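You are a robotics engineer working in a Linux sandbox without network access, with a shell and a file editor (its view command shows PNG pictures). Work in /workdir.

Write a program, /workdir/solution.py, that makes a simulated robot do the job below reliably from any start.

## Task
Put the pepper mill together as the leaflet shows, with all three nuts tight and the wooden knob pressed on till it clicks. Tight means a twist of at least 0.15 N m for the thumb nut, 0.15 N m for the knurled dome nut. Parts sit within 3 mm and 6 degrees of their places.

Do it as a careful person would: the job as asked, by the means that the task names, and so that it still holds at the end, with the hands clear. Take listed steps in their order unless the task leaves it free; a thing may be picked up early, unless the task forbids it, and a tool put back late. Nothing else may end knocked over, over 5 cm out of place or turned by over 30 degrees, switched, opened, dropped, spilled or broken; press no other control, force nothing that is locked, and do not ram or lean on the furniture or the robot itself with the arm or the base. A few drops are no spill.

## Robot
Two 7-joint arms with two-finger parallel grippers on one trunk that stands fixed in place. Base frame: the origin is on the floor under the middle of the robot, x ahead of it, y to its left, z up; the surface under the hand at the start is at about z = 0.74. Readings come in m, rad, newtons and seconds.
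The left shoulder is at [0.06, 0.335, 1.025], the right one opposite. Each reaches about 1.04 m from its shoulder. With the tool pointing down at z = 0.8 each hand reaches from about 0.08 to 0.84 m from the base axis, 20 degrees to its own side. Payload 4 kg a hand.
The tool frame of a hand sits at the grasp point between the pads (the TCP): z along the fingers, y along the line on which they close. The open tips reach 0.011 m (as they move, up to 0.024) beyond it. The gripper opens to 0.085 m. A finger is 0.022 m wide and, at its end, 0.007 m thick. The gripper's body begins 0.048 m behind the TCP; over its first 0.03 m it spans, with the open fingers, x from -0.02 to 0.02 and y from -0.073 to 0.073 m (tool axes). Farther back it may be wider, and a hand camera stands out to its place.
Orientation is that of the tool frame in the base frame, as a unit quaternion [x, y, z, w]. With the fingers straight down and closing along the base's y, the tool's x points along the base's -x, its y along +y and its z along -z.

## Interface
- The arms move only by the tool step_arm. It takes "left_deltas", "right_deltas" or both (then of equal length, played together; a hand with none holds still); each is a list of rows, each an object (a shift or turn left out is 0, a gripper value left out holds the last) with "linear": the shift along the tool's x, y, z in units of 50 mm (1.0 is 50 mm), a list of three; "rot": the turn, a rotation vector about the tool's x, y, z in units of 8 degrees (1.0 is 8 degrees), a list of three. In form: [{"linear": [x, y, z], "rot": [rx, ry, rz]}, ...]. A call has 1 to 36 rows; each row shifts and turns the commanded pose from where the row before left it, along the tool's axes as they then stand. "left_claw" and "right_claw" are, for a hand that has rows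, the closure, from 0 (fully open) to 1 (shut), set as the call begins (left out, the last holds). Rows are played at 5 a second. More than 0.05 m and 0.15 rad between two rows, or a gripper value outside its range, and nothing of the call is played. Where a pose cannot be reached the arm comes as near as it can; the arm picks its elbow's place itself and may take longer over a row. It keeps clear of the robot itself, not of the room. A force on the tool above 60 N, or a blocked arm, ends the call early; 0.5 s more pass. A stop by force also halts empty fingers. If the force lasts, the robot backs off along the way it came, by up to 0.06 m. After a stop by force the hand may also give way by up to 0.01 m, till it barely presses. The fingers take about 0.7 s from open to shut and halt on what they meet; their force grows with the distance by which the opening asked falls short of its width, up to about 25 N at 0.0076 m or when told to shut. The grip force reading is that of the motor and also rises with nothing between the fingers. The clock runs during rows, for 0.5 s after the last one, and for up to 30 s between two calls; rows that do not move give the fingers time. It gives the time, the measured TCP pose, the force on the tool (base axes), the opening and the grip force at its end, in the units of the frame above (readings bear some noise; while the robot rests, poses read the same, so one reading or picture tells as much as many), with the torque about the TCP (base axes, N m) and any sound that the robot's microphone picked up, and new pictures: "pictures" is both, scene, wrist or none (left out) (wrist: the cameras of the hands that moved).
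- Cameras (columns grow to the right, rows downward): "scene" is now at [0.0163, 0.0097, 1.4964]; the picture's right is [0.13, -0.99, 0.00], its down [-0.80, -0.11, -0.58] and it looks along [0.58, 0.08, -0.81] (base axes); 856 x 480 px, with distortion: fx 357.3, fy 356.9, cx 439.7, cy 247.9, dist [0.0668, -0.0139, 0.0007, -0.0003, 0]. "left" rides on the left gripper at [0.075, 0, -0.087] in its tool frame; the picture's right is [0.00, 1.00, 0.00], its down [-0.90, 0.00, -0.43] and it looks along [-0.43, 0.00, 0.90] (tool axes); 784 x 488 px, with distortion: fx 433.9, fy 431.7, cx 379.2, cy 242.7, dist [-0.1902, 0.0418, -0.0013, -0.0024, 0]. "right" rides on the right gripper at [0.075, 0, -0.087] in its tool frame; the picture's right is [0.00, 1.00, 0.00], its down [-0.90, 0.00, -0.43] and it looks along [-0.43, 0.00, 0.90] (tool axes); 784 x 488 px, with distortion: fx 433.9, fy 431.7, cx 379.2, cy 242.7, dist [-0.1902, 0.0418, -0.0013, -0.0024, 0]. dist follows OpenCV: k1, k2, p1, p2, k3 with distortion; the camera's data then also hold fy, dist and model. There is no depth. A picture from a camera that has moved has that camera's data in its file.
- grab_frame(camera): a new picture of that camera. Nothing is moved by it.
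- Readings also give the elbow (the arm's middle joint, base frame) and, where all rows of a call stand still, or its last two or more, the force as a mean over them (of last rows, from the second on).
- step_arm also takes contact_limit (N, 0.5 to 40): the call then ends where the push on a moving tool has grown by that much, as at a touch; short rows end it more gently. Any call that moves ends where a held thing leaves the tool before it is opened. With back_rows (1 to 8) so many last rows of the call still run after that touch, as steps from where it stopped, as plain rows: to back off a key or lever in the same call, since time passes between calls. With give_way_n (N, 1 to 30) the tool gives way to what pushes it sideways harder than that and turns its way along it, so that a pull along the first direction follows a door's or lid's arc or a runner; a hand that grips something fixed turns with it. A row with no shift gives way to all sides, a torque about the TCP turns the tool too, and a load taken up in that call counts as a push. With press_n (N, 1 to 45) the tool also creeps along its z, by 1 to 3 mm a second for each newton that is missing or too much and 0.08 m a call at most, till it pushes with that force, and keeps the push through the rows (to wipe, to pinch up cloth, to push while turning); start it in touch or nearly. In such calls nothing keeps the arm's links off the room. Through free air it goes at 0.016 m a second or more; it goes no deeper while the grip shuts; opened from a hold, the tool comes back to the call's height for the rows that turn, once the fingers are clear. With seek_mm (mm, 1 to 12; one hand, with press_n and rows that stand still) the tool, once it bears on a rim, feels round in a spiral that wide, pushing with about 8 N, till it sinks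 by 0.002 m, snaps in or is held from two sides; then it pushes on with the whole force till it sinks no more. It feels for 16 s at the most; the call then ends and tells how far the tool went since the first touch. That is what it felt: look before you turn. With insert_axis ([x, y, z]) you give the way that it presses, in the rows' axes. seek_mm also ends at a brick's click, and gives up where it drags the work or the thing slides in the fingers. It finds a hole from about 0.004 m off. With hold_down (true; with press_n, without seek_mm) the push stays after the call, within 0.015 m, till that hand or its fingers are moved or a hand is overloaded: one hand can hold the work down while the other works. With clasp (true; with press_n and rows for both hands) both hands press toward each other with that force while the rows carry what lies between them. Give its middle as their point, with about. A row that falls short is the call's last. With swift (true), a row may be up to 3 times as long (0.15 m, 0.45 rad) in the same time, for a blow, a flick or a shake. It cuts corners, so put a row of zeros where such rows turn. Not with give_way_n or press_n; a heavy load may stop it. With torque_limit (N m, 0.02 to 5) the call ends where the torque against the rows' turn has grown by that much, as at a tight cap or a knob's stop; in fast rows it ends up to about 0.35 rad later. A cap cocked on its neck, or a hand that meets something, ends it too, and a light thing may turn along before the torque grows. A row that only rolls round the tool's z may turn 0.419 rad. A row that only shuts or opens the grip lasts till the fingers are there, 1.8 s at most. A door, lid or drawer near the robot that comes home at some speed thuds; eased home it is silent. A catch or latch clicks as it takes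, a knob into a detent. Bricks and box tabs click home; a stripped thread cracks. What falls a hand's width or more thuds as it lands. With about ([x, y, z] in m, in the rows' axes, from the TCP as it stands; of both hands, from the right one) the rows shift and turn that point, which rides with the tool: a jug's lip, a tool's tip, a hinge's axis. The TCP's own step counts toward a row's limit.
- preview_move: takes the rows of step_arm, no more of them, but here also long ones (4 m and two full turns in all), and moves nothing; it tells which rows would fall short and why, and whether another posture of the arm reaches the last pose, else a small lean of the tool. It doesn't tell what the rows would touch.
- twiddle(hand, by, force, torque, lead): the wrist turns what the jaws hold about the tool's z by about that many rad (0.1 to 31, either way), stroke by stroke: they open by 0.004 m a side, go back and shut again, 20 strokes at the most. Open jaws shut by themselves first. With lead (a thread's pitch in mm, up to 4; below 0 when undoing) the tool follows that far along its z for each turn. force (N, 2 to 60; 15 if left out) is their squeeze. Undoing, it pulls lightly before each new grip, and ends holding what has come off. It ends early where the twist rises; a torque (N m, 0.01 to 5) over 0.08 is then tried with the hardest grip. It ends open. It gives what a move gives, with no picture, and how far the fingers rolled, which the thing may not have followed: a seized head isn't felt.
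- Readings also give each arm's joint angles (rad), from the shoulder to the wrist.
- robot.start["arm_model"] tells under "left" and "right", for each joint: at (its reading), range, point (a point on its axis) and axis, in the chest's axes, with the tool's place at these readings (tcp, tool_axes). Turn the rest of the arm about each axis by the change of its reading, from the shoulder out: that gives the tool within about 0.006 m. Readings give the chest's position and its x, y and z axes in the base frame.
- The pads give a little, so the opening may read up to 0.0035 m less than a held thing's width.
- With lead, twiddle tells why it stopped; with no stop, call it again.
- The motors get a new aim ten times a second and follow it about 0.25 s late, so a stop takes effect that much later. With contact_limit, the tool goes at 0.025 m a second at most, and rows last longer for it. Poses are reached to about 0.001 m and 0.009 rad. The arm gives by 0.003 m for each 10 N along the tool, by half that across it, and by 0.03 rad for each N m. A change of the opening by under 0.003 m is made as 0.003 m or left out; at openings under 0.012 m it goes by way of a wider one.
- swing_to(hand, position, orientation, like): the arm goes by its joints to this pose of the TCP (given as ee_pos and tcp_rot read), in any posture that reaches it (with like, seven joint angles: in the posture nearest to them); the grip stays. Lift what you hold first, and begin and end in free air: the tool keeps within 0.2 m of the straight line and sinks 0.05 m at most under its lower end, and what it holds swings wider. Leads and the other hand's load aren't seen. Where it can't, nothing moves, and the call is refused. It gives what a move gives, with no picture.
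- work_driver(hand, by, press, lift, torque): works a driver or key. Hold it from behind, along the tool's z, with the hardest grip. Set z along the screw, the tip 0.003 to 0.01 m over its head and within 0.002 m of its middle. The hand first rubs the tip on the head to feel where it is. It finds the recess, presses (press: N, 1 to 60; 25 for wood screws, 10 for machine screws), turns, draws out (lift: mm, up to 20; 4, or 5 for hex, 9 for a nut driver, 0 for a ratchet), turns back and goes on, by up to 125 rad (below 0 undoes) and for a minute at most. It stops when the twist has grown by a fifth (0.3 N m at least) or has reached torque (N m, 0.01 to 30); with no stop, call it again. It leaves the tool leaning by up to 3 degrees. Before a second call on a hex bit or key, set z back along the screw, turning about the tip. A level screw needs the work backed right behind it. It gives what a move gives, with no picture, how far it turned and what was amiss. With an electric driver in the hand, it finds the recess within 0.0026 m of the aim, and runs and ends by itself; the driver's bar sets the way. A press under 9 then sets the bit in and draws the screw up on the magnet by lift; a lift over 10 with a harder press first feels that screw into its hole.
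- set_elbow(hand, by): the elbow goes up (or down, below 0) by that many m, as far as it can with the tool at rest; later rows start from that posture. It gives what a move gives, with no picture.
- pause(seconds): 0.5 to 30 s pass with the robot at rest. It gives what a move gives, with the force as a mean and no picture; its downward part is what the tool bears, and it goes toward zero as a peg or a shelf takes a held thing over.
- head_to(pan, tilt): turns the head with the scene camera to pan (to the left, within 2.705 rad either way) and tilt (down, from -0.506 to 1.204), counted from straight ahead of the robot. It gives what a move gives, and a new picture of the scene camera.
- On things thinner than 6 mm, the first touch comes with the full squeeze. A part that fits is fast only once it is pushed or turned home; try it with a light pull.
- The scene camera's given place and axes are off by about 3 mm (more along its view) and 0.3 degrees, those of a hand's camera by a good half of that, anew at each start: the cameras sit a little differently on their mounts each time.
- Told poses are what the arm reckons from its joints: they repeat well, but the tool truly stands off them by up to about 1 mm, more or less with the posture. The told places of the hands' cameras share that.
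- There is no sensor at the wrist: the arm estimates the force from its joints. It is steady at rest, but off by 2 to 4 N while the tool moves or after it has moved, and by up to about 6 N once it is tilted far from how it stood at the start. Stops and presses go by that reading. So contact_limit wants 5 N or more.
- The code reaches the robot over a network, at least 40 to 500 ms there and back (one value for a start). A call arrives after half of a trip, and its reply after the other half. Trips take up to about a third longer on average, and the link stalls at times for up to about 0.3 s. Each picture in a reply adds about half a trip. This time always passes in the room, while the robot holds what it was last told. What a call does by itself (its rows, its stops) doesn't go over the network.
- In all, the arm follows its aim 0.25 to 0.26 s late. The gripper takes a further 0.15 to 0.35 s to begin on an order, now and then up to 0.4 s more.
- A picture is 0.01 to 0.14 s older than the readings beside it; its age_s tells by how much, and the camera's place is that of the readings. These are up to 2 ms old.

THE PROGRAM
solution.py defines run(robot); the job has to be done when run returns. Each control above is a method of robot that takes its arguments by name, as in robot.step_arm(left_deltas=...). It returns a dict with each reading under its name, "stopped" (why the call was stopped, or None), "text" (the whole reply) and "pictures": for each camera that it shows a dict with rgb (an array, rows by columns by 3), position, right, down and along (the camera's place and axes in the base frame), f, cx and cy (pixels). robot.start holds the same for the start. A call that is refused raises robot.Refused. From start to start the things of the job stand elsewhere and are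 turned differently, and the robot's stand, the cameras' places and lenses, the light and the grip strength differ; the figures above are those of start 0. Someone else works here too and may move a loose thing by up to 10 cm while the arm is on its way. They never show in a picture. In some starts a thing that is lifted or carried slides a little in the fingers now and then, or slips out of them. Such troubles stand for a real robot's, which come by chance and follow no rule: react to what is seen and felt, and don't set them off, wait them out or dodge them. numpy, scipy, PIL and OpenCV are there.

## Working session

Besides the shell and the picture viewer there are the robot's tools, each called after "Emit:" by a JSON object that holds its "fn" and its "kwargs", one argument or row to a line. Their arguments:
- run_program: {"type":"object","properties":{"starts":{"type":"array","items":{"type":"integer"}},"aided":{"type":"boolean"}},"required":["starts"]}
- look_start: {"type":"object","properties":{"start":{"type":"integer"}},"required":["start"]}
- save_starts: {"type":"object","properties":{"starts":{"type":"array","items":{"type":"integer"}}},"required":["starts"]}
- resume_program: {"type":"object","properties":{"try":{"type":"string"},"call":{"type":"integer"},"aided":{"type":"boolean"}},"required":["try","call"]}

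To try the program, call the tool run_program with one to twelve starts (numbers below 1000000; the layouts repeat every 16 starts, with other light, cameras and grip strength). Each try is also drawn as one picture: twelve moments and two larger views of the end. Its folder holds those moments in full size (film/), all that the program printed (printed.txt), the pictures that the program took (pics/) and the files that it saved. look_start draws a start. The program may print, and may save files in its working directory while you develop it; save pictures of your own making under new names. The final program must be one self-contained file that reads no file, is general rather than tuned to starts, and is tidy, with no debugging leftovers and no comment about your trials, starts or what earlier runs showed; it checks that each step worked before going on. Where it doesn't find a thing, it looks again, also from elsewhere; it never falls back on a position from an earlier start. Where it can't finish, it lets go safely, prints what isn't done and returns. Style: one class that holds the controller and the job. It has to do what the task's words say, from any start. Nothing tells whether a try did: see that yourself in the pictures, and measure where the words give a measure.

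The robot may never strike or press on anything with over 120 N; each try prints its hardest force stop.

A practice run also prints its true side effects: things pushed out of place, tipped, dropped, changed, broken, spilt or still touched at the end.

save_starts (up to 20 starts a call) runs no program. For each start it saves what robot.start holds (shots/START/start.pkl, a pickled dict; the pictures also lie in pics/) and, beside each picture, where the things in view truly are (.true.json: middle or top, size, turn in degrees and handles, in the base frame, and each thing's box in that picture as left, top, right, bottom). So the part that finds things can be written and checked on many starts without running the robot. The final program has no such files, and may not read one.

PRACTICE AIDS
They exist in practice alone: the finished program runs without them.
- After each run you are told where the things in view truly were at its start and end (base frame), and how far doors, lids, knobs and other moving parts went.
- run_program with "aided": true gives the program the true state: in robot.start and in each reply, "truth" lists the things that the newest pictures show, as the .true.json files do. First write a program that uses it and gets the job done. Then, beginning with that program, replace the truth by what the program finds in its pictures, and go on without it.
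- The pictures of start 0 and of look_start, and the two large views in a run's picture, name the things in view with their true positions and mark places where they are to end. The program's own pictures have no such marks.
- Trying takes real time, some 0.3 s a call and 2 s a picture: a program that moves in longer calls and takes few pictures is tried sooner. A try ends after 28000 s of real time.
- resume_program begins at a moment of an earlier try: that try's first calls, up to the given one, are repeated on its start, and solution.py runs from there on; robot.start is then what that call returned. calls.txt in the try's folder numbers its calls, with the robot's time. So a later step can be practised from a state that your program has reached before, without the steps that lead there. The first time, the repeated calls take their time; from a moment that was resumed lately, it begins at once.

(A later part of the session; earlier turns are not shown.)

```bash
cd /workdir; cat src/e_plan.py src/c_vision.py
```

```text
# ---------------------------------------------------------------- room to move

CORNER, TILE = np.array([100.0, -750.0]), 2.0
MARGINS, MARGIN_COSTS = (1, 2, 4, 7, 12), (50.0, 2.5, 0.8, 0.3, 0.1)


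def tiles(points):
    index = np.round((points[..., :2] - CORNER) / TILE).astype(int)
    return np.clip(index[..., 0], 0, 559), np.clip(index[..., 1], 0, 799)


def terrain(points):
    """Height maps of the table with these points on it, grown sideways by each of the margins (in tiles)."""
    heights = np.full((560, 800), TABLE, np.float32)
    np.maximum.at(heights, tiles(points), points[:, 2])
    maps = []
    for ring in range(1, MARGINS[-1] + 1):
        heights = cv2.dilate(heights, cv2.getStructuringElement(cv2.MORPH_RECT if ring % 3 == 1 else cv2.MORPH_CROSS,
                                                                (3, 3)))
        if ring in MARGINS:
            maps.append(heights)
    return np.stack(maps, -1)


def intrusion(ground, body, poses):
    """For each pose and margin, how far the body's points lack their headroom."""
    poses = np.asarray(poses)
    points = body[:, :3] @ poses[:, :3, :3].transpose(0, 2, 1) + poses[:, None, :3, 3]
    return (ground[tiles(points)] - (points[..., 2] - body[:, 3])[..., None]).max(1)


def crowding(ground, body, poses):
    """A cost for each pose: small where the body comes near things, and large where it would touch them."""
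    return np.clip(intrusion(ground, body, poses) / (0.5, 3, 3, 3, 3), 0, 1) @ MARGIN_COSTS


def arched(heights, runs):
    """The lowest profile over these heights that has one crest, and no slope steeper than two in one."""
    sloped = (heights - 2 * abs(runs[:, None] - runs)).max(1)
    return np.minimum(np.maximum.accumulate(sloped), np.maximum.accumulate(sloped[::-1])[::-1])


def hidden(screens, points, eye):
    """The share of the points that the (shape, pose) screens hide from the eye."""
    return np.any([blocked(s, carry(inverse(T), points), carry(inverse(T), eye)) for s, T in screens], 0).mean()


# ---------------------------------------------------------------- grips

def pinch(width, low, high, pitch, *frames):
    """A way to hold a part: its width between the pads, the ends of the line of touch, the greatest pitch
    of the tool, and frames whose y is the way the fingers close and whose z is the line of touch."""
    return SimpleNamespace(width=width, low=low, high=high, pitch=pitch, frames=frames or [np.eye(4)])


PINCHES = {
    "drawer": [pinch(6.8, 19, 34, 15, shift(-24, 3.2), shift(24, 3.2))],
    "burr": [pinch(39.8, 17, 30, 180)],
    "shaft": [pinch(9.9, 64, 86, 135), pinch(9.9, 25, 50, 105)],
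    "cone": [pinch(17.6, 27, 42, 180)],
    "hopper": [pinch(4.6, 2, 18, 30, shift(0, -34.6, 23) @ turn(X * 20.5)),
               pinch(63.5, 3, 12.5, 105, shift(z=12.5) @ turn(X * 180))],
    "bridge": [pinch(23.9, 0, 7.8, 45)],
    "nut": [pinch(24.2, 4, 13.7, 180)],
    "bush": [pinch(22.8, 8.2, 16.6, 180)],
    "collar": [pinch(33.8, 0, 7.6, 60)],
    "crank": [pinch(22.0, 0, 7.8, 45, shift(4))],
    "dome": [pinch(24.6, 1, 12, 180)],
    "knob": [pinch(30.0, 20, 30, 180)],
}
SPARE = 14.0
REVERSIBLE = ("burr", "bridge", "collar")

# The tilts at which a part may be set down, in order of choice, where it is not only upright.
PUT_DOWN = {"nut": (0, 90), "bush": (0, 90), "dome": (0, 90), "knob": (0, 77), "cone": (0, 96), "shaft": (90,),
            "hopper": (0, 75)}


def finger_places(way):
    """Poses of the finger tips on a line of touch, each with a cost."""
    touch = np.outer(np.linspace(way.low, way.high, 20), Z)
    for pitch in range(-way.pitch, way.pitch + 1, 15):
        R = pointing_down(0, pitch)
        offsets = [(across, 0, 0) for across in (0, -5, 5, -9, 9) if abs(across) <= abs(pitch) / 3]
        offsets += [(0, 0, deeper) for deeper in (3, 6) if abs(abs(pitch) - 90) < 20]
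        for offset, height in product(offsets, np.arange(way.low - 4, way.high + 4.1, 1.5)):
            tips = placed(R, height * Z + carry(R, offset))
            x, _, z = carry(inverse(tips), touch).T
            covered = ((abs(x) < 9) & (z < -1.5) & (z > -34)).mean()
            length = covered * (way.high - way.low)
            if length > 2.4 and z.min() > -30:
                cost = 1.6 * (1 - covered) + 3 * (length < 3.5) + abs(z.max() + 3) / 30
                yield cost + abs(pitch) / 60 + abs(offset[0]) / 30, tips


@lru_cache(maxsize=None)
def grips(kind):
    """Each grip's cost and pinch, and the tool's pose in the part's frame before and after the pads square it."""
    yaws = (0, 180) if kind in ("drawer", "crank", "hopper") else (0,)
    rolls = (0, -5, 5, -10, 10) if kind in ("drawer", "crank", "bridge") else (0,)
    found = []
    for rank, way in enumerate(PINCHES[kind]):
        for (cost, tips), F, yaw, roll in product(finger_places(way), way.frames, yaws, rolls):
            G, back = F @ turn(Z * yaw) @ tips, shift(z=-tip_reach(way.width))
            found.append(SimpleNamespace(cost=cost + abs(roll) / 8 + 4 * rank, pinch=way,
                                         T=G @ turn(X * roll) @ back, squared=G @ back))
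    return sorted(found, key=lambda grip: grip.cost)


def fingers(width):
    """The gripper's points as it stands open round a part, its tips as far out as when shut on it."""
    return gripper_points(width + SPARE) + (0, 0, tip_reach(width) - tip_reach(width + SPARE), 0)


def squeezed(way, T):
    """A part's pose in the tool's frame once the pads have centred and squared it."""
    F = T @ way.frames[0]
    touch = carry(F, carry(inverse(F), Z * (tip_reach(way.width) - 6)) * (1, 0, 1))
    return pose(touch * (1, 0, 1)) @ swing(F[:3, 1], Y * np.sign(F[1, 1])) @ pose(-touch) @ T


def spun(kind, T):
    """The poses that differ from T by a turn that leaves the part as it is."""
    return np.array([T @ turn(Z * a) for a in range(0, 360, {**PERIOD, "shaft": 90, "dome": 45}.get(kind, 15))])


def flipped(kind, T):
    return T @ about(pose(SHAPES[kind].middle), turn(X * 180))


def resting(kind, T, floor):
    """T, raised or lowered until the part touches the floor."""
    return moved(T, Z * (floor - carry(T, SHAPES[kind].skin[:, 0])[:, 2].min()))


def way_out(T):
    """The steepest direction in which the fingers slide off what lies between them."""
    return unit(Z - T[2, 1] * T[:3, 1])


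# ---------------------------------------------------------------- the leaflet's steps

def stage(kind, seat, *ledges, deep=None):
    """A part's seat in the case's frame, the heights at which it may catch on its way down,
    and the height that it has to get below before it is let go."""
    return SimpleNamespace(kind=kind, seat=seat, ledges=ledges, deep=deep or seat[2, 3] + 3.0)


SHAFT_TIP, SQUARE_TOP, SQUARE_FOOT, PIN_TOP = 158.8, 147.4, 139.5, 165.8
BURR_TOP, BEARING_TOP, BRIDGE_TOP = 88.0, 64.0, 123.0
ON_SHAFT = (SHAFT_TIP, SQUARE_TOP, SQUARE_FOOT)
STEPS = {
    "drawer": stage("drawer", shift(0, -56.5, 8)),
    "outer burr": stage("burr", shift(z=58), DECK),
    "shaft": stage("shaft", shift(z=50), BEARING_TOP),
    "cone burr": stage("cone", shift(z=BEARING_TOP), *ON_SHAFT, BURR_TOP),
    "hopper": stage("hopper", shift(z=DECK), BURR_TOP),
    "bridge": stage("bridge", shift(z=SHOULDER), SHAFT_TIP, POST_TOP),
    "left thumb nut": stage("nut", shift(-POST_X, 0, BRIDGE_TOP), POST_TOP, deep=POST_TOP - 2.3),
    "right thumb nut": stage("nut", shift(POST_X, 0, BRIDGE_TOP), POST_TOP, deep=POST_TOP - 2.3),
    "bush": stage("bush", shift(z=SHOULDER), *ON_SHAFT, BRIDGE_TOP),
    "collar": stage("collar", shift(z=131.8), *ON_SHAFT),
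    "crank": stage("crank", shift(z=139.8), SHAFT_TIP, SQUARE_TOP),
    "dome nut": stage("dome", shift(z=147.8), SHAFT_TIP, deep=SHAFT_TIP - 2.3),
    "knob": stage("knob", shift(CRANK_ARM, 0, 147.8), PIN_TOP, deep=PIN_TOP - 5),
}
DRAWER_OUT, DRAWER_HALF_IN = shift(0, -176, 10.2), shift(0, -108, 10.2)
MOVING = ("shaft", "crank", "knob")

# Where to try again, as x, y and yaw, when a part catches on a ledge.
PROBES = [(0, 0, 0)] * 2 + [(*radius * heading(a)[:2], 0) for radius, first in ((0.9, 0), (1.8, 30))
                            for a in first + np.array([0, 180, 60, 240, 120, 300])]
TWISTS = [(0, 0, side * a) for a in range(4, 46, 4) for side in (1, -1)]

# Where the drawer's way in is checked, as y, and where to try again, as x and z, when it catches.
DRAWER_STOPS = (-160, -144, -126, -108)
DRAWER_PROBES = [(0, 0), (0, -1.5), (-2, -0.5), (2, -0.5), (0, 1.5)]


@lru_cache(maxsize=None)
def mill_shape(names):
    """The case with these parts at their seats; those that sit loosely only hide things."""
    pieces = [SHAPES["case"]]
    for name in names:
        s = posed(SHAPES[STEPS[name].kind], STEPS[name].seat)
        firm = STEPS[name].kind in ("burr", "bridge", "nut")
        pieces.append(s if firm else shape(skin=[s.skin], bands=[s.bands], hulls=[s.hulls]))
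    return joined(*pieces)


def in_bearing(shaft):
    """The shaft's pose with its foot in the bearing and its tip where it was."""
    foot = STEPS["shaft"].seat[:3, 3]
    return pose(foot) @ swing(Z, carry(shaft, 100 * Z) - foot) @ turn(Z * bearing(shaft[:3, 0]))


def in_lane(case, points, margin):
    """Which points lie in the drawer's way into the case."""
    x, y, _ = carry(inverse(case), points).T
    return (abs(x) < 51 + margin) & (y < 0) & (y > DRAWER_OUT[1, 3] - 20 - margin)


# ---------------------------------------------------------------- pictures

def glints(brightness, scale):
    """How strongly a small bright spot stands out near each pixel; scale is in pixels a mm."""
    sides = [np.round(7 * scale * heading(a)[:2]).astype(int) for a in (0, 45, 90, 135)]
    around = np.max([np.roll(brightness, side, (0, 1)) + np.roll(brightness, -side, (0, 1)) for side in sides], 0)
    return cv2.dilate(brightness - around / 2, cv2.getStructuringElement(cv2.MORPH_ELLIPSE, (int(22 * scale) | 1,) * 2))


def make_view(picture, correction=np.eye(4)):
    """A picture with its camera's pose, its colour gradients and, at half size, its tones and glints."""
    axes = np.stack([picture["right"], picture["down"], picture["along"]], 1)
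    told = pose(np.array(picture["position"]) * 1000, Rotation.from_matrix(axes).as_matrix())
    rgb = cv2.GaussianBlur(picture["rgb"].astype(np.float32), (0, 0), 0.9)
    slopes = [cv2.Sobel(rgb, cv2.CV_32F, dx, 1 - dx, scale=16).astype(np.int16) for dx in (1, 0)]
    level = 128 * (cv2.GaussianBlur(rgb.mean(2), (0, 0), 3.0) + 25)
    grain = float(np.median(np.linalg.norm(slopes[0][::4, ::4], axis=2)))
    faint = np.maximum(0.035 * level, 2.2 * grain).astype(np.int16)
    tone = np.log(rgb[::2, ::2] + 6) @ np.float32([[1, 0, 0], [-1, 1, 1], [0, -1, 0]])
    tone = np.dstack([tone, glints(tone[..., 2], picture["f"] / max(150, told[2, 3] - TABLE) / 2)])
    return SimpleNamespace(T=told @ correction, told=told, tone=tone, slopes=slopes, faint=faint, screens=[],
                           responses={}, size=np.array(rgb.shape[1::-1]),
                           focal=np.array([picture["f"], picture["fy"]]), dist=np.array(picture["dist"]),
                           centre=np.array([picture["cx"], picture["cy"]]))


def project(view, points, camera=None):
    T = view.T if camera is None else camera
    q = (points - T[:3, 3]) @ T[:3, :3]
    depth = np.maximum(q[..., 2], 1e-3)
    x, y = np.clip(q[..., 0] / depth, -2, 2), np.clip(q[..., 1] / depth, -2, 2)
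    k1, k2, p1, p2, k3 = view.dist
    rr = x * x + y * y
    gain = 1 + rr * (k1 + rr * (k2 + rr * k3))
    return np.stack([x * gain + 2 * p1 * x * y + p2 * (rr + 2 * x * x),
                     y * gain + 2 * p2 * x * y + p1 * (rr + 2 * y * y)], -1) * view.focal + view.centre


def on_level(view, pixels, z):
    """Where the rays through these pixels meet the height z."""
    flat = (np.reshape(pixels, (-1, 1, 2)) - view.centre) / view.focal
    flat = cv2.undistortPointsIter(flat, np.eye(3), view.dist, None, None, (3, 30, 1e-7))[:, 0]
    rays = np.c_[flat, np.ones(len(flat))] @ view.T[:3, :3].T
    return view.T[:3, 3] + rays * ((z - view.T[2, 3]) / np.minimum(rays[:, 2], -0.05))[:, None]


def sample(image, pixels):
    pixels = pixels.astype(np.float32)
    return cv2.remap(image, pixels[..., 0], pixels[..., 1], cv2.INTER_LINEAR, borderMode=cv2.BORDER_REPLICATE)


def in_sight(view, points, screens=()):
    """Which points lie in the picture with none of the (shape, pose) screens before them."""
    pixels = project(view, points)
    seen = ((pixels > 3) & (pixels < view.size - 4)).all(1) & ((points - view.T[:3, 3]) @ view.T[:3, 2] > 20)
    for s, T in [*view.screens, *screens]:
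        back = inverse(T)
        if seen.any():
            seen[seen] = ~blocked(s, carry(back, points[seen]), carry(back, view.T[:3, 3]))
    return seen


def outline(view, s, T, screens=(), most=400):
    """The shape's edge samples that show in the view: their indices and weights."""
    eye = carry(inverse(T), view.T[:3, 3])
    sight = unit(eye - s.edges[:, 0])
    first, second = (sight * s.edges[:, 2]).sum(1), (sight * s.edges[:, 3]).sum(1)
    rim = first * second < 0
    crease = (first > 0) & (second > 0) & ((s.edges[:, 2] * s.edges[:, 3]).sum(1) < 0.7)
    length = np.linalg.norm(np.cross(sight, s.edges[:, 1]), axis=1)
    index = np.flatnonzero((rim | crease) & (length > 0.25))
    index = index[np.linspace(0, len(index) - 1, min(len(index), 2 * most)).astype(int)]
    lifted = s.edges[index, 0] + 0.3 * unit(s.edges[index, 2] + s.edges[index, 3]) + 0.5 * sight[index]
    index = index[in_sight(view, carry(T, lifted), [(s, T), *screens])]
    index = index[np.linspace(0, len(index) - 1, min(len(index), most)).astype(int)]
    return index, np.where(rim[index], 1.0, 0.5) * length[index]


def in_picture(view, T, edges):
    """Pixels and normals of edge samples."""
    pixels = project(view, carry(T, edges[:, 0]))
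    along = unit(project(view, carry(T, edges[:, 0] + 0.1 * edges[:, 1])) - pixels)
    return pixels, along[:, ::-1] * [1, -1]


def nearest_edges(view, pixels, normals, reach):
    """Along each normal: how far off the likeliest edge lies, and how clear it is (0 to 1)."""
    offsets = np.arange(-np.ceil(reach) - 1, np.ceil(reach) + 1.1, 0.5)
    track = pixels[:, None] + offsets[:, None] * normals[:, None]
    gx, gy = (sample(g, track) for g in view.slopes)
    nx, ny = normals[:, :1, None], normals[:, 1:, None]
    across, askew = np.linalg.norm(gx * nx + gy * ny, axis=2), np.linalg.norm(gy * nx - gx * ny, axis=2)
    ratio = np.maximum(across - askew, 0) / sample(view.faint, track)
    clarity = (ratio ** 2 / (1 + ratio ** 2))[:, 2:-2]
    before, here, after = across[:, :-4], across[:, 2:-2], across[:, 4:]
    clarity *= (here >= across[:, 1:-3]) & (here > across[:, 3:-1])
    rows = np.arange(len(pixels))
    best = (clarity * np.exp(-(offsets[2:-2] / reach) ** 2)).argmax(1)
    a, b, c = before[rows, best], here[rows, best], after[rows, best]
    return offsets[2 + best] + np.clip(0.5 * (c - a) / np.maximum(2 * b - a - c, 1e-6), -0.5, 0.5), clarity[rows, best]


def support(views, s, T, screens=(), slack=1.2):
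    """The share of the shape's edges that the views bear out."""
    found = total = 0.0
    for view in views:
        index, weights = outline(view, s, T, screens)
        if len(index):
            offsets, clarity = nearest_edges(view, *in_picture(view, T, s.edges[index]), 2.0)
            found += (weights * clarity * np.exp(-0.5 * (offsets / slack) ** 2)).sum()
            total += weights.sum()
    return found / max(total, 12.0)


def nudge(F, x):
    """The motion that turns about the frame F by x[3:6] and shifts along it by x[:3]."""
    return about(F, pose(x[:3]) @ turn(x[3:6]))


def adjust(views, layout, spread, reaches, screens=(), faith=1.0):
    """Finds the parameters x for which the shapes' edges best meet those in the views.

    layout(x) gives the (shape, pose) pairs and each view's camera pose; x is expected
    within spread of zero, and faith weighs the edges against that.
    """
    spread = np.asarray(spread, float)
    x = np.zeros(len(spread))
    for reach in reaches:
        things, cameras = layout(x)
        matches = []
        for v, view in enumerate(views):
            view = SimpleNamespace(**{**vars(view), "T": cameras[v]})
            for k, (s, T) in enumerate(things):
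                index, weights = outline(view, s, T, [*screens, *things[:k], *things[k + 1:]])
                if len(index):
                    pixels, normals = in_picture(view, T, s.edges[index])
                    offsets, clarity = nearest_edges(view, pixels, normals, reach)
                    matches.append((v, k, index, normals, (pixels * normals).sum(1) + offsets, weights * clarity))
        if not matches:
            break

        def misses(values):
            now, lenses = layout(values)
            return np.concatenate([
                (project(views[v], carry(now[k][1], now[k][0].edges[index, 0]), lenses[v]) * normals).sum(1) - aims
                for v, k, index, normals, aims, _ in matches])

        trust = faith * np.concatenate([m[-1] for m in matches])
        start = misses(x)
        slopes = np.stack([(misses(x + 0.01 * e) - start) * 100 for e in np.eye(len(x))], 1) * spread
        step = np.zeros(len(x))
        for _ in range(4):
            weights = trust / (1 + ((start + slopes @ step) / (0.4 * reach)) ** 2) ** 2 / max(1.0, reach / 2) ** 2
            information = slopes.T @ (slopes * weights[:, None]) + np.eye(len(x))
            step = -np.linalg.solve(information, slopes.T @ (weights * start) + x / spread)
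        x = x + step * spread
    return x


def refine(views, s, T, spread, reaches, screens=(), F=None, faith=1.0):
    """The pose near T that fits the views; the spread is in the frame F, else about the shape's middle."""
    cameras, F = [view.T for view in views], T @ pose(s.middle) if F is None else F
    x = adjust(views, lambda x: ([(s, nudge(F, x) @ T)], cameras), spread, reaches, screens, faith)
    return nudge(F, x) @ T


def edge_maps(view, slack):
    """For each of eight directions, how clear an edge lies within slack pixels."""
    gx, gy = view.slopes
    xx, xy, yy = (np.einsum("ijk,ijk->ij", a, b, dtype=np.float32) for a, b in ((gx, gx), (gx, gy), (gy, gy)))
    maps = []
    for a in np.arange(8) * np.pi / 8:
        c, s = np.float32(np.cos(a)), np.float32(np.sin(a))
        power = np.maximum(c * c * xx + 2 * c * s * xy + s * s * yy, 0)
        across, askew = np.sqrt(power), np.sqrt(np.maximum(xx + yy - power, 0))
        ratio = np.maximum(across - 1.5 * askew, 0) / view.faint
        crest = across / (cv2.dilate(across, np.ones((3, 3))) + 0.1)
        clarity = cv2.dilate(ratio ** 2 / (1 + ratio ** 2) * crest ** 2,
                             cv2.getStructuringElement(cv2.MORPH_ELLIPSE, (2 * slack - 1,) * 2))
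        maps.append((255 * cv2.GaussianBlur(clarity, (0, 0), 0.7 * slack)).astype(np.uint8))
    return np.stack(maps)


def grid(spans, pitch):
    axes = [np.arange(-int(span / pitch), int(span / pitch) + 1) * pitch for span in spans]
    return np.stack(np.meshgrid(*axes), -1).reshape(-1, len(spans))


def sweep(views, s, T, offsets, slack=2, screens=(), most=90):
    """How well the shape's edges meet those in the views when it is moved by each of the offsets."""
    found, total = np.zeros(len(offsets)), 0.0
    for view in views:
        index, weights = outline(view, s, T, screens, most)
        if len(index) < 6:
            continue
        normals = in_picture(view, T, s.edges[index])[1]
        ways = np.round(np.arctan2(normals[:, 1], normals[:, 0]) * 8 / np.pi).astype(int) % 8
        pixels = project(view, carry(T, s.edges[index, 0]) + offsets[:, None])
        u, v = np.moveaxis(np.clip(pixels + 1.5, 0, view.size + 1).astype(int), -1, 0)
        if slack not in view.responses:
            view.responses[slack] = np.pad(edge_maps(view, slack), ((0, 0), (1, 1), (1, 1)))
        found += view.responses[slack][ways, v, u] @ weights / 255
        total += weights.sum()
    return found / max(total, 12.0)
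```

```bash
cd /workdir; cat src/d_search.py; ls dev; cat dev/build.sh
```

```text
# ---------------------------------------------------------------- finding things

CELL, STOREY = 2.5, 4.0
WIDE = (8, 6, 4, 2.5, 1.5, 1.5)
FROM_ABOVE = SimpleNamespace(T=shift(z=3000) @ turn(X * 180), focal=np.ones(2), centre=np.full(2, 10.0),
                             size=np.full(2, 21), dist=np.zeros(5), screens=[])


def table_tones(view):
    """The colours of the picture where it shows the height of the table top, sorted from grey to yellow."""
    points = np.c_[grid((350, 600), 12) + (600, 50), np.full(59 * 101, TABLE)]
    points = points[in_sight(view, points)]
    if len(points) < 20:
        return view.tone[::8, ::8].reshape(-1, 4)
    tones = sample(view.tone, project(view, points)[None] / 2)[0]
    return tones[tones[:, 1].argsort()]


def balance(view, tint):
    """Makes the view's colours relative to the table top, whose hue in this camera is the tint."""
    tones = table_tones(view)
    whiteness = np.clip((tint[1] - tones[:, 1]) / 0.25, 0, 1)
    view.tone = view.tone - np.float32([*tint, np.percentile(tones[:, 2] - 0.32 * whiteness, 60), 0])


def likeness(tones, kind):
    mean, spread = np.float32(PAINTS[PAINT_OF[kind]])
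    colour = np.exp(-0.5 * (((tones[..., :3] - mean) / spread) ** 2).sum(-1))
    if kind == "dome":
        return colour * np.clip(tones[..., 3] / 0.4, 0.3, 1) ** 2
    return 0.3 + 0.7 * colour if kind == "drawer" else colour


def facing(view, s, T, screens=(), most=120):
    """Points of the shape's skin that face the camera and show in the view."""
    eye = carry(inverse(T), view.T[:3, 3])
    skin = s.skin[(unit(eye - s.skin[:, 0]) * s.skin[:, 1]).sum(1) > 0.45]
    skin = skin[np.linspace(0, len(skin) - 1, min(len(skin), most)).astype(int)]
    points = carry(T, skin[:, 0] + 0.4 * skin[:, 1])
    return points[in_sight(view, points, [(s, T), *screens])]


def paint(views, kind, s, T, screens=()):
    """How well the colours where the shape would show agree with those of a kind."""
    matches = []
    for view in views:
        points = facing(view, s, T, screens)
        if len(points):
            matches.append(likeness(sample(view.tone, project(view, points)[None] / 2)[0], kind))
    return float(np.concatenate(matches).mean()) if matches else 0.0


def merit(views, kind, T, screens=()):
    """How sure it is that a thing of this kind lies at T."""
    s = SHAPES[kind]
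    score = support(views, s, T, screens) * min(1.0, 1.5 * paint(views, kind, s, T, screens)) ** 0.7
    if kind == "drawer":
        score *= 0.6 + 0.4 * min(1.0, 2.5 * paint(views, "nut", block(-4, 4, -18.2, -12, 13, 23.2), T, [(s, T)]))
    return score


@lru_cache(maxsize=None)
def stances(kind):
    """The ways a thing may rest on level ground: its pose, and its outline and skin as seen from above.

    The outline is given in cells, heights and directions, the skin in cells and heights.
    """
    s, found = SHAPES[kind], []
    for tilt in TILTS.get(kind, ANY_TILT):
        T = turn(Y * tilt) @ pose(-s.middle)
        points = carry(T, s.skin[:, 0])
        T = moved(T, -Z * points[:, 2].min())
        index, weights = outline(FROM_ABOVE, s, T)
        weights *= carry(T, s.edges[index, 0])[:, 2] < 140
        even = (np.arange(48) + 0.5) / 48
        edges = s.edges[index[np.searchsorted(np.cumsum(weights), even * weights.sum())]]
        skin = facing(FROM_ABOVE, s, T, most=400)
        skin = skin[skin[:, 2] < 140]
        skin = skin[(even[1::3] * len(skin)).astype(int)]
        first, span = YAWS.get(kind, (0, 360 if tilt % 180 else PERIOD.get(kind, 0)))
        count = max(1, round(np.radians(span) * np.hypot(*points.T[:2]).max() / (2 * CELL)))
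        for yaw in first + np.arange(count) * span / count:
            R = turn(Z * yaw)
            runs = edges[:, 1] @ (R @ T)[:3, :3].T
            ways = np.round(np.arctan2(runs[:, 1], runs[:, 0]) * 8 / np.pi) % 8
            scale = (CELL, CELL, STOREY)
            found.append(SimpleNamespace(
                T=R @ T, group=(tilt, yaw // 90 if kind in PERIOD else 0), skin=np.round(carry(R, skin) / scale).astype(int),
                edges=np.round(np.c_[carry(R @ T, edges[:, 0]) / scale, ways]).astype(int)))
    return found


def level_edges(view, distance):
    """For each pixel: how clear a level edge of each bearing shows, and how much the pixel counts."""
    maps = edge_maps(view, int(np.clip(round(2.0 * view.focal[0] / distance), 2, 5)))
    columns, rows = view.size // 8
    pixels = np.stack(np.meshgrid(np.arange(columns), np.arange(rows)), -1).reshape(-1, 2) * 8.0 + 3.5
    points = on_level(view, pixels, TABLE + 10)
    here, size = project(view, points), tuple(view.size)
    turned = []
    for a in np.arange(8) * 22.5:
        run = project(view, points + heading(a)) - here
        ways = np.round(np.arctan2(run[:, 1], run[:, 0]) * 8 / np.pi + 4).astype(int) % 8
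        ways = cv2.resize(ways.astype(np.uint8).reshape(rows, columns), size, interpolation=cv2.INTER_NEAREST)
        turned.append(np.take_along_axis(maps, ways[None], 0)[0])
    rays = view.T[:3, 3] - points
    worth = in_sight(view, points) * unit(rays)[:, 2] ** 2 * view.focal[0] / np.linalg.norm(rays, axis=1)
    worth = cv2.erode(np.float32(worth).reshape(rows, columns), np.ones((3, 3)))
    return np.stack(turned[:4], -1), np.stack(turned[4:], -1), worth


def evidence(views, centre, spans):
    """A grid of cells round the centre, and a function that tells for one storey above the table
    what the views agree on there: edges of each bearing, and the colour."""
    xs, ys = (c + np.arange(-round(span / CELL), round(span / CELL) + 1) * CELL for c, span in zip(centre, spans))
    sources = [(view, *level_edges(view, view.T[2, 3] - TABLE)) for view in views]

    @lru_cache(maxsize=None)
    def storey(k):
        points = np.stack(np.broadcast_arrays(xs[:, None], ys, TABLE + STOREY * k), -1).astype(np.float32)
        edges, tones = (np.zeros((len(xs), len(ys), depth), np.float32) for depth in (8, 4))
        total = np.full((len(xs), len(ys), 1), 1e-3, np.float32)
        for view, first, second, worth in sources:
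            pixels = project(view, points)
            inside = ((pixels > 0) & (pixels < view.size - 1)).all(-1)
            weight = (sample(worth, (pixels - 3.5) / 8) * inside)[..., None]
            edges += weight * np.concatenate([sample(first, pixels), sample(second, pixels)], -1)
            tones += weight * sample(view.tone, pixels / 2)
            total += weight
        return np.moveaxis(edges / (total + 0.15), -1, 0).astype(np.uint8, order="C"), np.float16(tones / total)

    return SimpleNamespace(xs=xs, ys=ys, storey=storey, views=views)


def added(layers, shifts):
    """The sum of maps, each read at an offset in cells."""
    total = np.zeros(layers[0].shape, np.uint16)
    rows, columns = total.shape
    for layer, (i, j) in zip(layers, shifts):
        if abs(i) < rows and abs(j) < columns:
            total[max(0, -i):rows - max(0, i), max(0, -j):columns - max(0, j)] += \
                layer[max(0, i):rows + min(0, i), max(0, j):columns + min(0, j)]
    return total


def proposals(field, kind, floors, places, keep):
    """Likely poses of a thing in the field: the best few stances at each of the best places."""
    colour = lru_cache(maxsize=None)(lambda k: (255 * likeness(field.storey(k)[1], kind)).astype(np.uint8))
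    best = {}
    for floor in floors:
        base = round((floor - TABLE) / STOREY)
        for stance in stances(kind):
            edges = added([field.storey(base + k)[0][way] for _, _, k, way in stance.edges], stance.edges[:, :2])
            skin = added([colour(base + k) for k in stance.skin[:, 2]], stance.skin[:, :2])
            score = edges * np.sqrt(skin, dtype=np.float32)
            top, which, poses = best.setdefault(stance.group, (0 * score, np.zeros(score.shape, np.int16), []))
            which[score > top] = len(poses)
            np.maximum(top, score, out=top)
            poses.append(moved(stance.T, Z * floor))
    overall = np.max([top for top, _, _ in best.values()], 0)
    apart = max(6, int(np.ptp(SHAPES[kind].skin[:, 0, :2], axis=0).min() * 0.6 / CELL))
    for _ in range(places):
        i, j = np.unravel_index(overall.argmax(), overall.shape)
        overall[max(0, i - apart):i + apart + 1, max(0, j - apart):j + apart + 1] = 0
        near, choices = (slice(max(0, i - 4), i + 5), slice(max(0, j - 4), j + 5)), []
        for (tilt, _), (top, which, poses) in best.items():
            a, b = np.unravel_index(top[near].argmax(), top[near].shape)
            spot = (field.xs[near[0]][a], field.ys[near[1]][b], 0)
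            choices.append((top[near][a, b] * (1.15 if tilt == 0 else 1), moved(poses[which[near][a, b]], spot)))
        yield [T for _, T in sorted(choices, key=lambda choice: -choice[0])[:keep]]


def settled(views, kind, T, screens=()):
    """The pose near T that fits the views best, and its merit."""
    s = SHAPES[kind]
    sharpness = [len(facing(view, s, T, screens, 30)) * view.focal[0] / norm(view.T[:3, 3] - T[:3, 3])
                 for view in views]
    views = [views[k] for k in np.argsort(sharpness)[::-1][:4] if sharpness[k] > 0.2 * max(sharpness)]
    spin = 8 if kind in PERIOD or kind == "dome" else 0.01
    trials = []
    for start in [T, T @ turn(Z * 22.5)] if kind == "dome" else [T]:
        if abs(T[2, 2]) > 0.999:
            P = refine(views, s, start, (5, 5, 2, 0.05, 0.05, spin), WIDE, screens)
            trials.append((merit(views, kind, P, screens), P))
        if kind not in YAWS and kind != "board":
            P = refine(views, s, start, (5, 5, 4, 12, 12, spin), WIDE, screens)
            trials.append((0.9 * merit(views, kind, P, screens), P))
    return max(trials, key=lambda trial: trial[0])


def search(field, kind, places, keep):
    """Where a thing of this kind may lie: (merit, pose) pairs, the best first."""
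    found = [max((settled(field.views, kind, T) for T in poses), key=lambda entry: entry[0])
             for poses in proposals(field, kind, FLOORS.get(kind, (TABLE, BOARD)), places, keep)]
    return sorted(found, key=lambda entry: -entry[0])


def upright_shaft(views, T):
    """The shaft where it stands in its holder near T: its merit and pose."""
    s, offsets = SHAPES["shaft"], grid((16, 16, 0), 1.0)
    T = moved(T, offsets[sweep(views, joined(s, SHAPES["holder"]), T, offsets, 2).argmax()])
    for view in views:
        view.responses.clear()  # to spare memory
    screens = [(SHAPES["holder"], T)]
    T = refine(views, s, T, (2, 2, 1, 1.5, 1.5, 0.01), (3, 2, 1.5), screens)
    return merit(views, "shaft", T, screens), T


def overlap(first, A, second, B):
    """Whether a good part of either thing lies within the other's bounds."""
    if {first, second} in ({"rib", "bridge"}, {"rib", "crank"}, {"holder", "shaft"}):
        return False
    for s, t, T in ((SHAPES[first], SHAPES[second], inverse(B) @ A), (SHAPES[second], SHAPES[first], inverse(A) @ B)):
        inside = abs(carry(T, s.skin[::7, 0]) - t.middle) < np.ptp(t.skin[:, 0], axis=0) / 2 + 1
        if inside.all(1).mean() > 0.12:
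            return True
    return False


def clutter(field, known):
    """Points over the large coloured things in the field that are none of the known ones."""
    strange = np.uint8(abs(field.storey(6)[1][..., 0]) > 0.25)
    count, labels = cv2.connectedComponents(cv2.morphologyEx(strange, cv2.MORPH_OPEN, np.ones((15, 15))))
    found = [np.zeros((0, 3))]
    for label in range(1, count):
        i, j = np.nonzero(labels == label)
        points = np.c_[field.xs[i], field.ys[j], np.full(len(i), TABLE + 50)]
        if all(norm(points.mean(0)[:2] - carry(T, SHAPES[kind].middle)[:2]) > 60 for kind, T in known):
            found.append(points)
    return np.concatenate(found)


# ---------------------------------------------------------------- gauging the mill

# How things may have moved: the likely spread of their shift and turn, the shifts and turns
# to try, and the toll for each mm or degree of them.
FREEDOMS = {
    "case": ((2, 2, 1.5, 0.25, 0.25, 1.5), grid((16, 16, 2), 2), [Z * a for a in range(-9, 10, 3)], 0.004),
    "glimpse": ((1.5, 1.5, 1, 0.2, 0.2, 0.5), grid((4.5, 4.5, 0), 1.5), [0 * Z], 0.01),
    "taken": ((1.5, 1, 1.5, 1.5, 3, 1.5), grid((12, 4.5, 24), 1.5) + 9 * Z, [Y * a for a in range(-16, 17, 4)], 0.003),
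    "held": ((1, 0.7, 1, 1, 1.5, 1), grid((9, 3, 12), 1.5), [Y * a for a in range(-12, 13, 4)], 0.008),
    "resting": ((1.5, 1.5, 1.5, 1.5, 1.5, 1.5), grid((6, 6, 9), 1.5), [0 * Z], 0.006),
    "drawer": ((1.5, 2, 1.5, 3, 0.7, 1.5), grid((3, 12, 9), 1.5), [X * a for a in range(-8, 9, 4)], 0.002),
    "shaft": ((0.3, 0.3, 0.5, 1.2, 1.2, 0.05), [0 * Z], grid((5, 5, 0), 1.6), 0.01),
    "crank": ((0.8, 0.8, 0.8, 1.5, 3, 3), [0 * Z], grid((0, 9, 21), 3), 0.003),
}
FAITH = 0.5
CAMERA_SPREAD = (1.5, 1.5, 1.5, 0.3, 0.3, 0.3)


def apart(A, B, F):
    """How far two poses differ, in mm at the frame F and in degrees together."""
    change = inverse(F) @ A @ inverse(B) @ F
    return norm(change[:3, 3]) + norm(turn_vector(change))


def regained(views, s, T, F, freedom, screens):
    """The fit that the views bear out best, less a toll for how far it lies from T."""
    spread, offsets, turns, toll = FREEDOMS[freedom]
    offsets, trials = offsets @ F[:3, :3].T, []
    for vector in turns:
        P = about(F, turn(vector)) @ T
        scores = sweep(views, s, P, offsets, 2, screens, 150) - toll * (np.linalg.norm(offsets, axis=1) + norm(vector))
        for _ in range(min(2, len(offsets))):
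            trials.append((scores.max(), moved(P, offsets[scores.argmax()])))
            scores[np.linalg.norm(offsets - offsets[scores.argmax()], axis=1) < 2.5] = -1
    starts = [T, *(P for _, P in sorted(trials, key=lambda trial: -trial[0])[:3])]
    fits = [refine(views, s, P, spread, (4, 3, 2, 1.5), screens, F, FAITH) for P in starts]
    return max(fits, key=lambda P: support(views, s, P, screens) - toll * apart(P, T, F))


def gauged(own, watcher, things, fresh):
    """Fits the mill and the parts on and over it to two views; returns their poses and supports.

    Each thing is a shape, its pose, a frame relative to that pose, and its freedom in that frame.
    The mill comes first, and all but what is held ride on it. The working hand's own camera sets
    the frame; the watcher's may be a little off, the more so when it is fresh at its place.
    """
    views, (shapes, poses, frames, freedoms) = [own, watcher], map(list, zip(*things))
    rides = [freedom not in ("taken", "held") for freedom in freedoms]

    def others(k):
        return [(s, T) for j, (s, T) in enumerate(zip(shapes, poses)) if j != k]

    def change_of(k, seen_by, freedom):
        return regained(seen_by, shapes[k], poses[k], poses[k] @ frames[k], freedom, others(k)) @ inverse(poses[k])

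    def move_mill(change):
        poses[:] = [change @ T if riding else T for riding, T in zip(rides, poses)]

    def layout(x):
        moves = [nudge(T @ F, x[6 + 6 * k:]) for k, (T, F) in enumerate(zip(poses, frames))]
        moves = [moves[0] @ move if k and rides[k] else move for k, move in enumerate(moves)]
        cameras = [own.T, nudge(poses[0] @ shift(z=110), x) @ watcher.T]
        return [(s, move @ T) for s, move, T in zip(shapes, moves, poses)], cameras

    change = change_of(0, [watcher], "case")
    if fresh and apart(change, np.eye(4), poses[0] @ frames[0]) < 7:
        watcher.T = inverse(change) @ watcher.T
    else:
        move_mill(change)
    change = change_of(0, [own], "glimpse")
    watcher.T = change @ watcher.T
    move_mill(change)
    for k in range(1, len(things)):
        poses[k] = change_of(k, views, freedoms[k]) @ poses[k]
    spread = np.concatenate([CAMERA_SPREAD, *(FREEDOMS[freedom][0] for freedom in freedoms)])
    fits, (_, watcher.T) = layout(adjust(views, layout, spread, (3, 2, 1.5), faith=FAITH))
    poses[:] = [T for _, T in fits]
    return poses, [support(views, s, T, others(k)) for k, (s, T) in enumerate(fits)]

base.py
build.sh
bundle.py
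collect.py
crops.py
cs.py
ct.py
drops.py
explore.py
fake.py
fit0.py
fit1.py
gv.py
ht.py
lg.py
lib.py
meas.py
mont.py
mount.py
pad0.py
pad1.py
pt.py
py
rec.py
recal.py
rg.py
seq.py
sets.py
stack.py
sub.py
t1.py
t2.py
t_search.py
trace.py
truth.py
tune.py
#!/bin/bash
# usage: build.sh [checkpoint.pkl] -> dev solution with recorder;  build.sh final -> clean solution
cd /workdir
if [ "$1" = final ]; then cat src/[a-z]_*.py | grep -v '#D$' > solution.py
else
cat src/[a-y]_*.py dev/rec.py > solution.py
if [ -n "$1" ]; then n=$(basename $1 .pkl | cut -d_ -f2); echo "_CK={'n':int('$n'),'vars':_pickle.loads(__import__('base64').b64decode('$(base64 -w0 $1)'))}" >> solution.py; else echo "_CK=None" >> solution.py; fi
echo "_LIMIT=${LIMIT:-9000}" >> solution.py; cat dev/trace.py >> solution.py
fi
python3 -c "import ast;ast.parse(open('solution.py').read())"; wc -l solution.py; date
```

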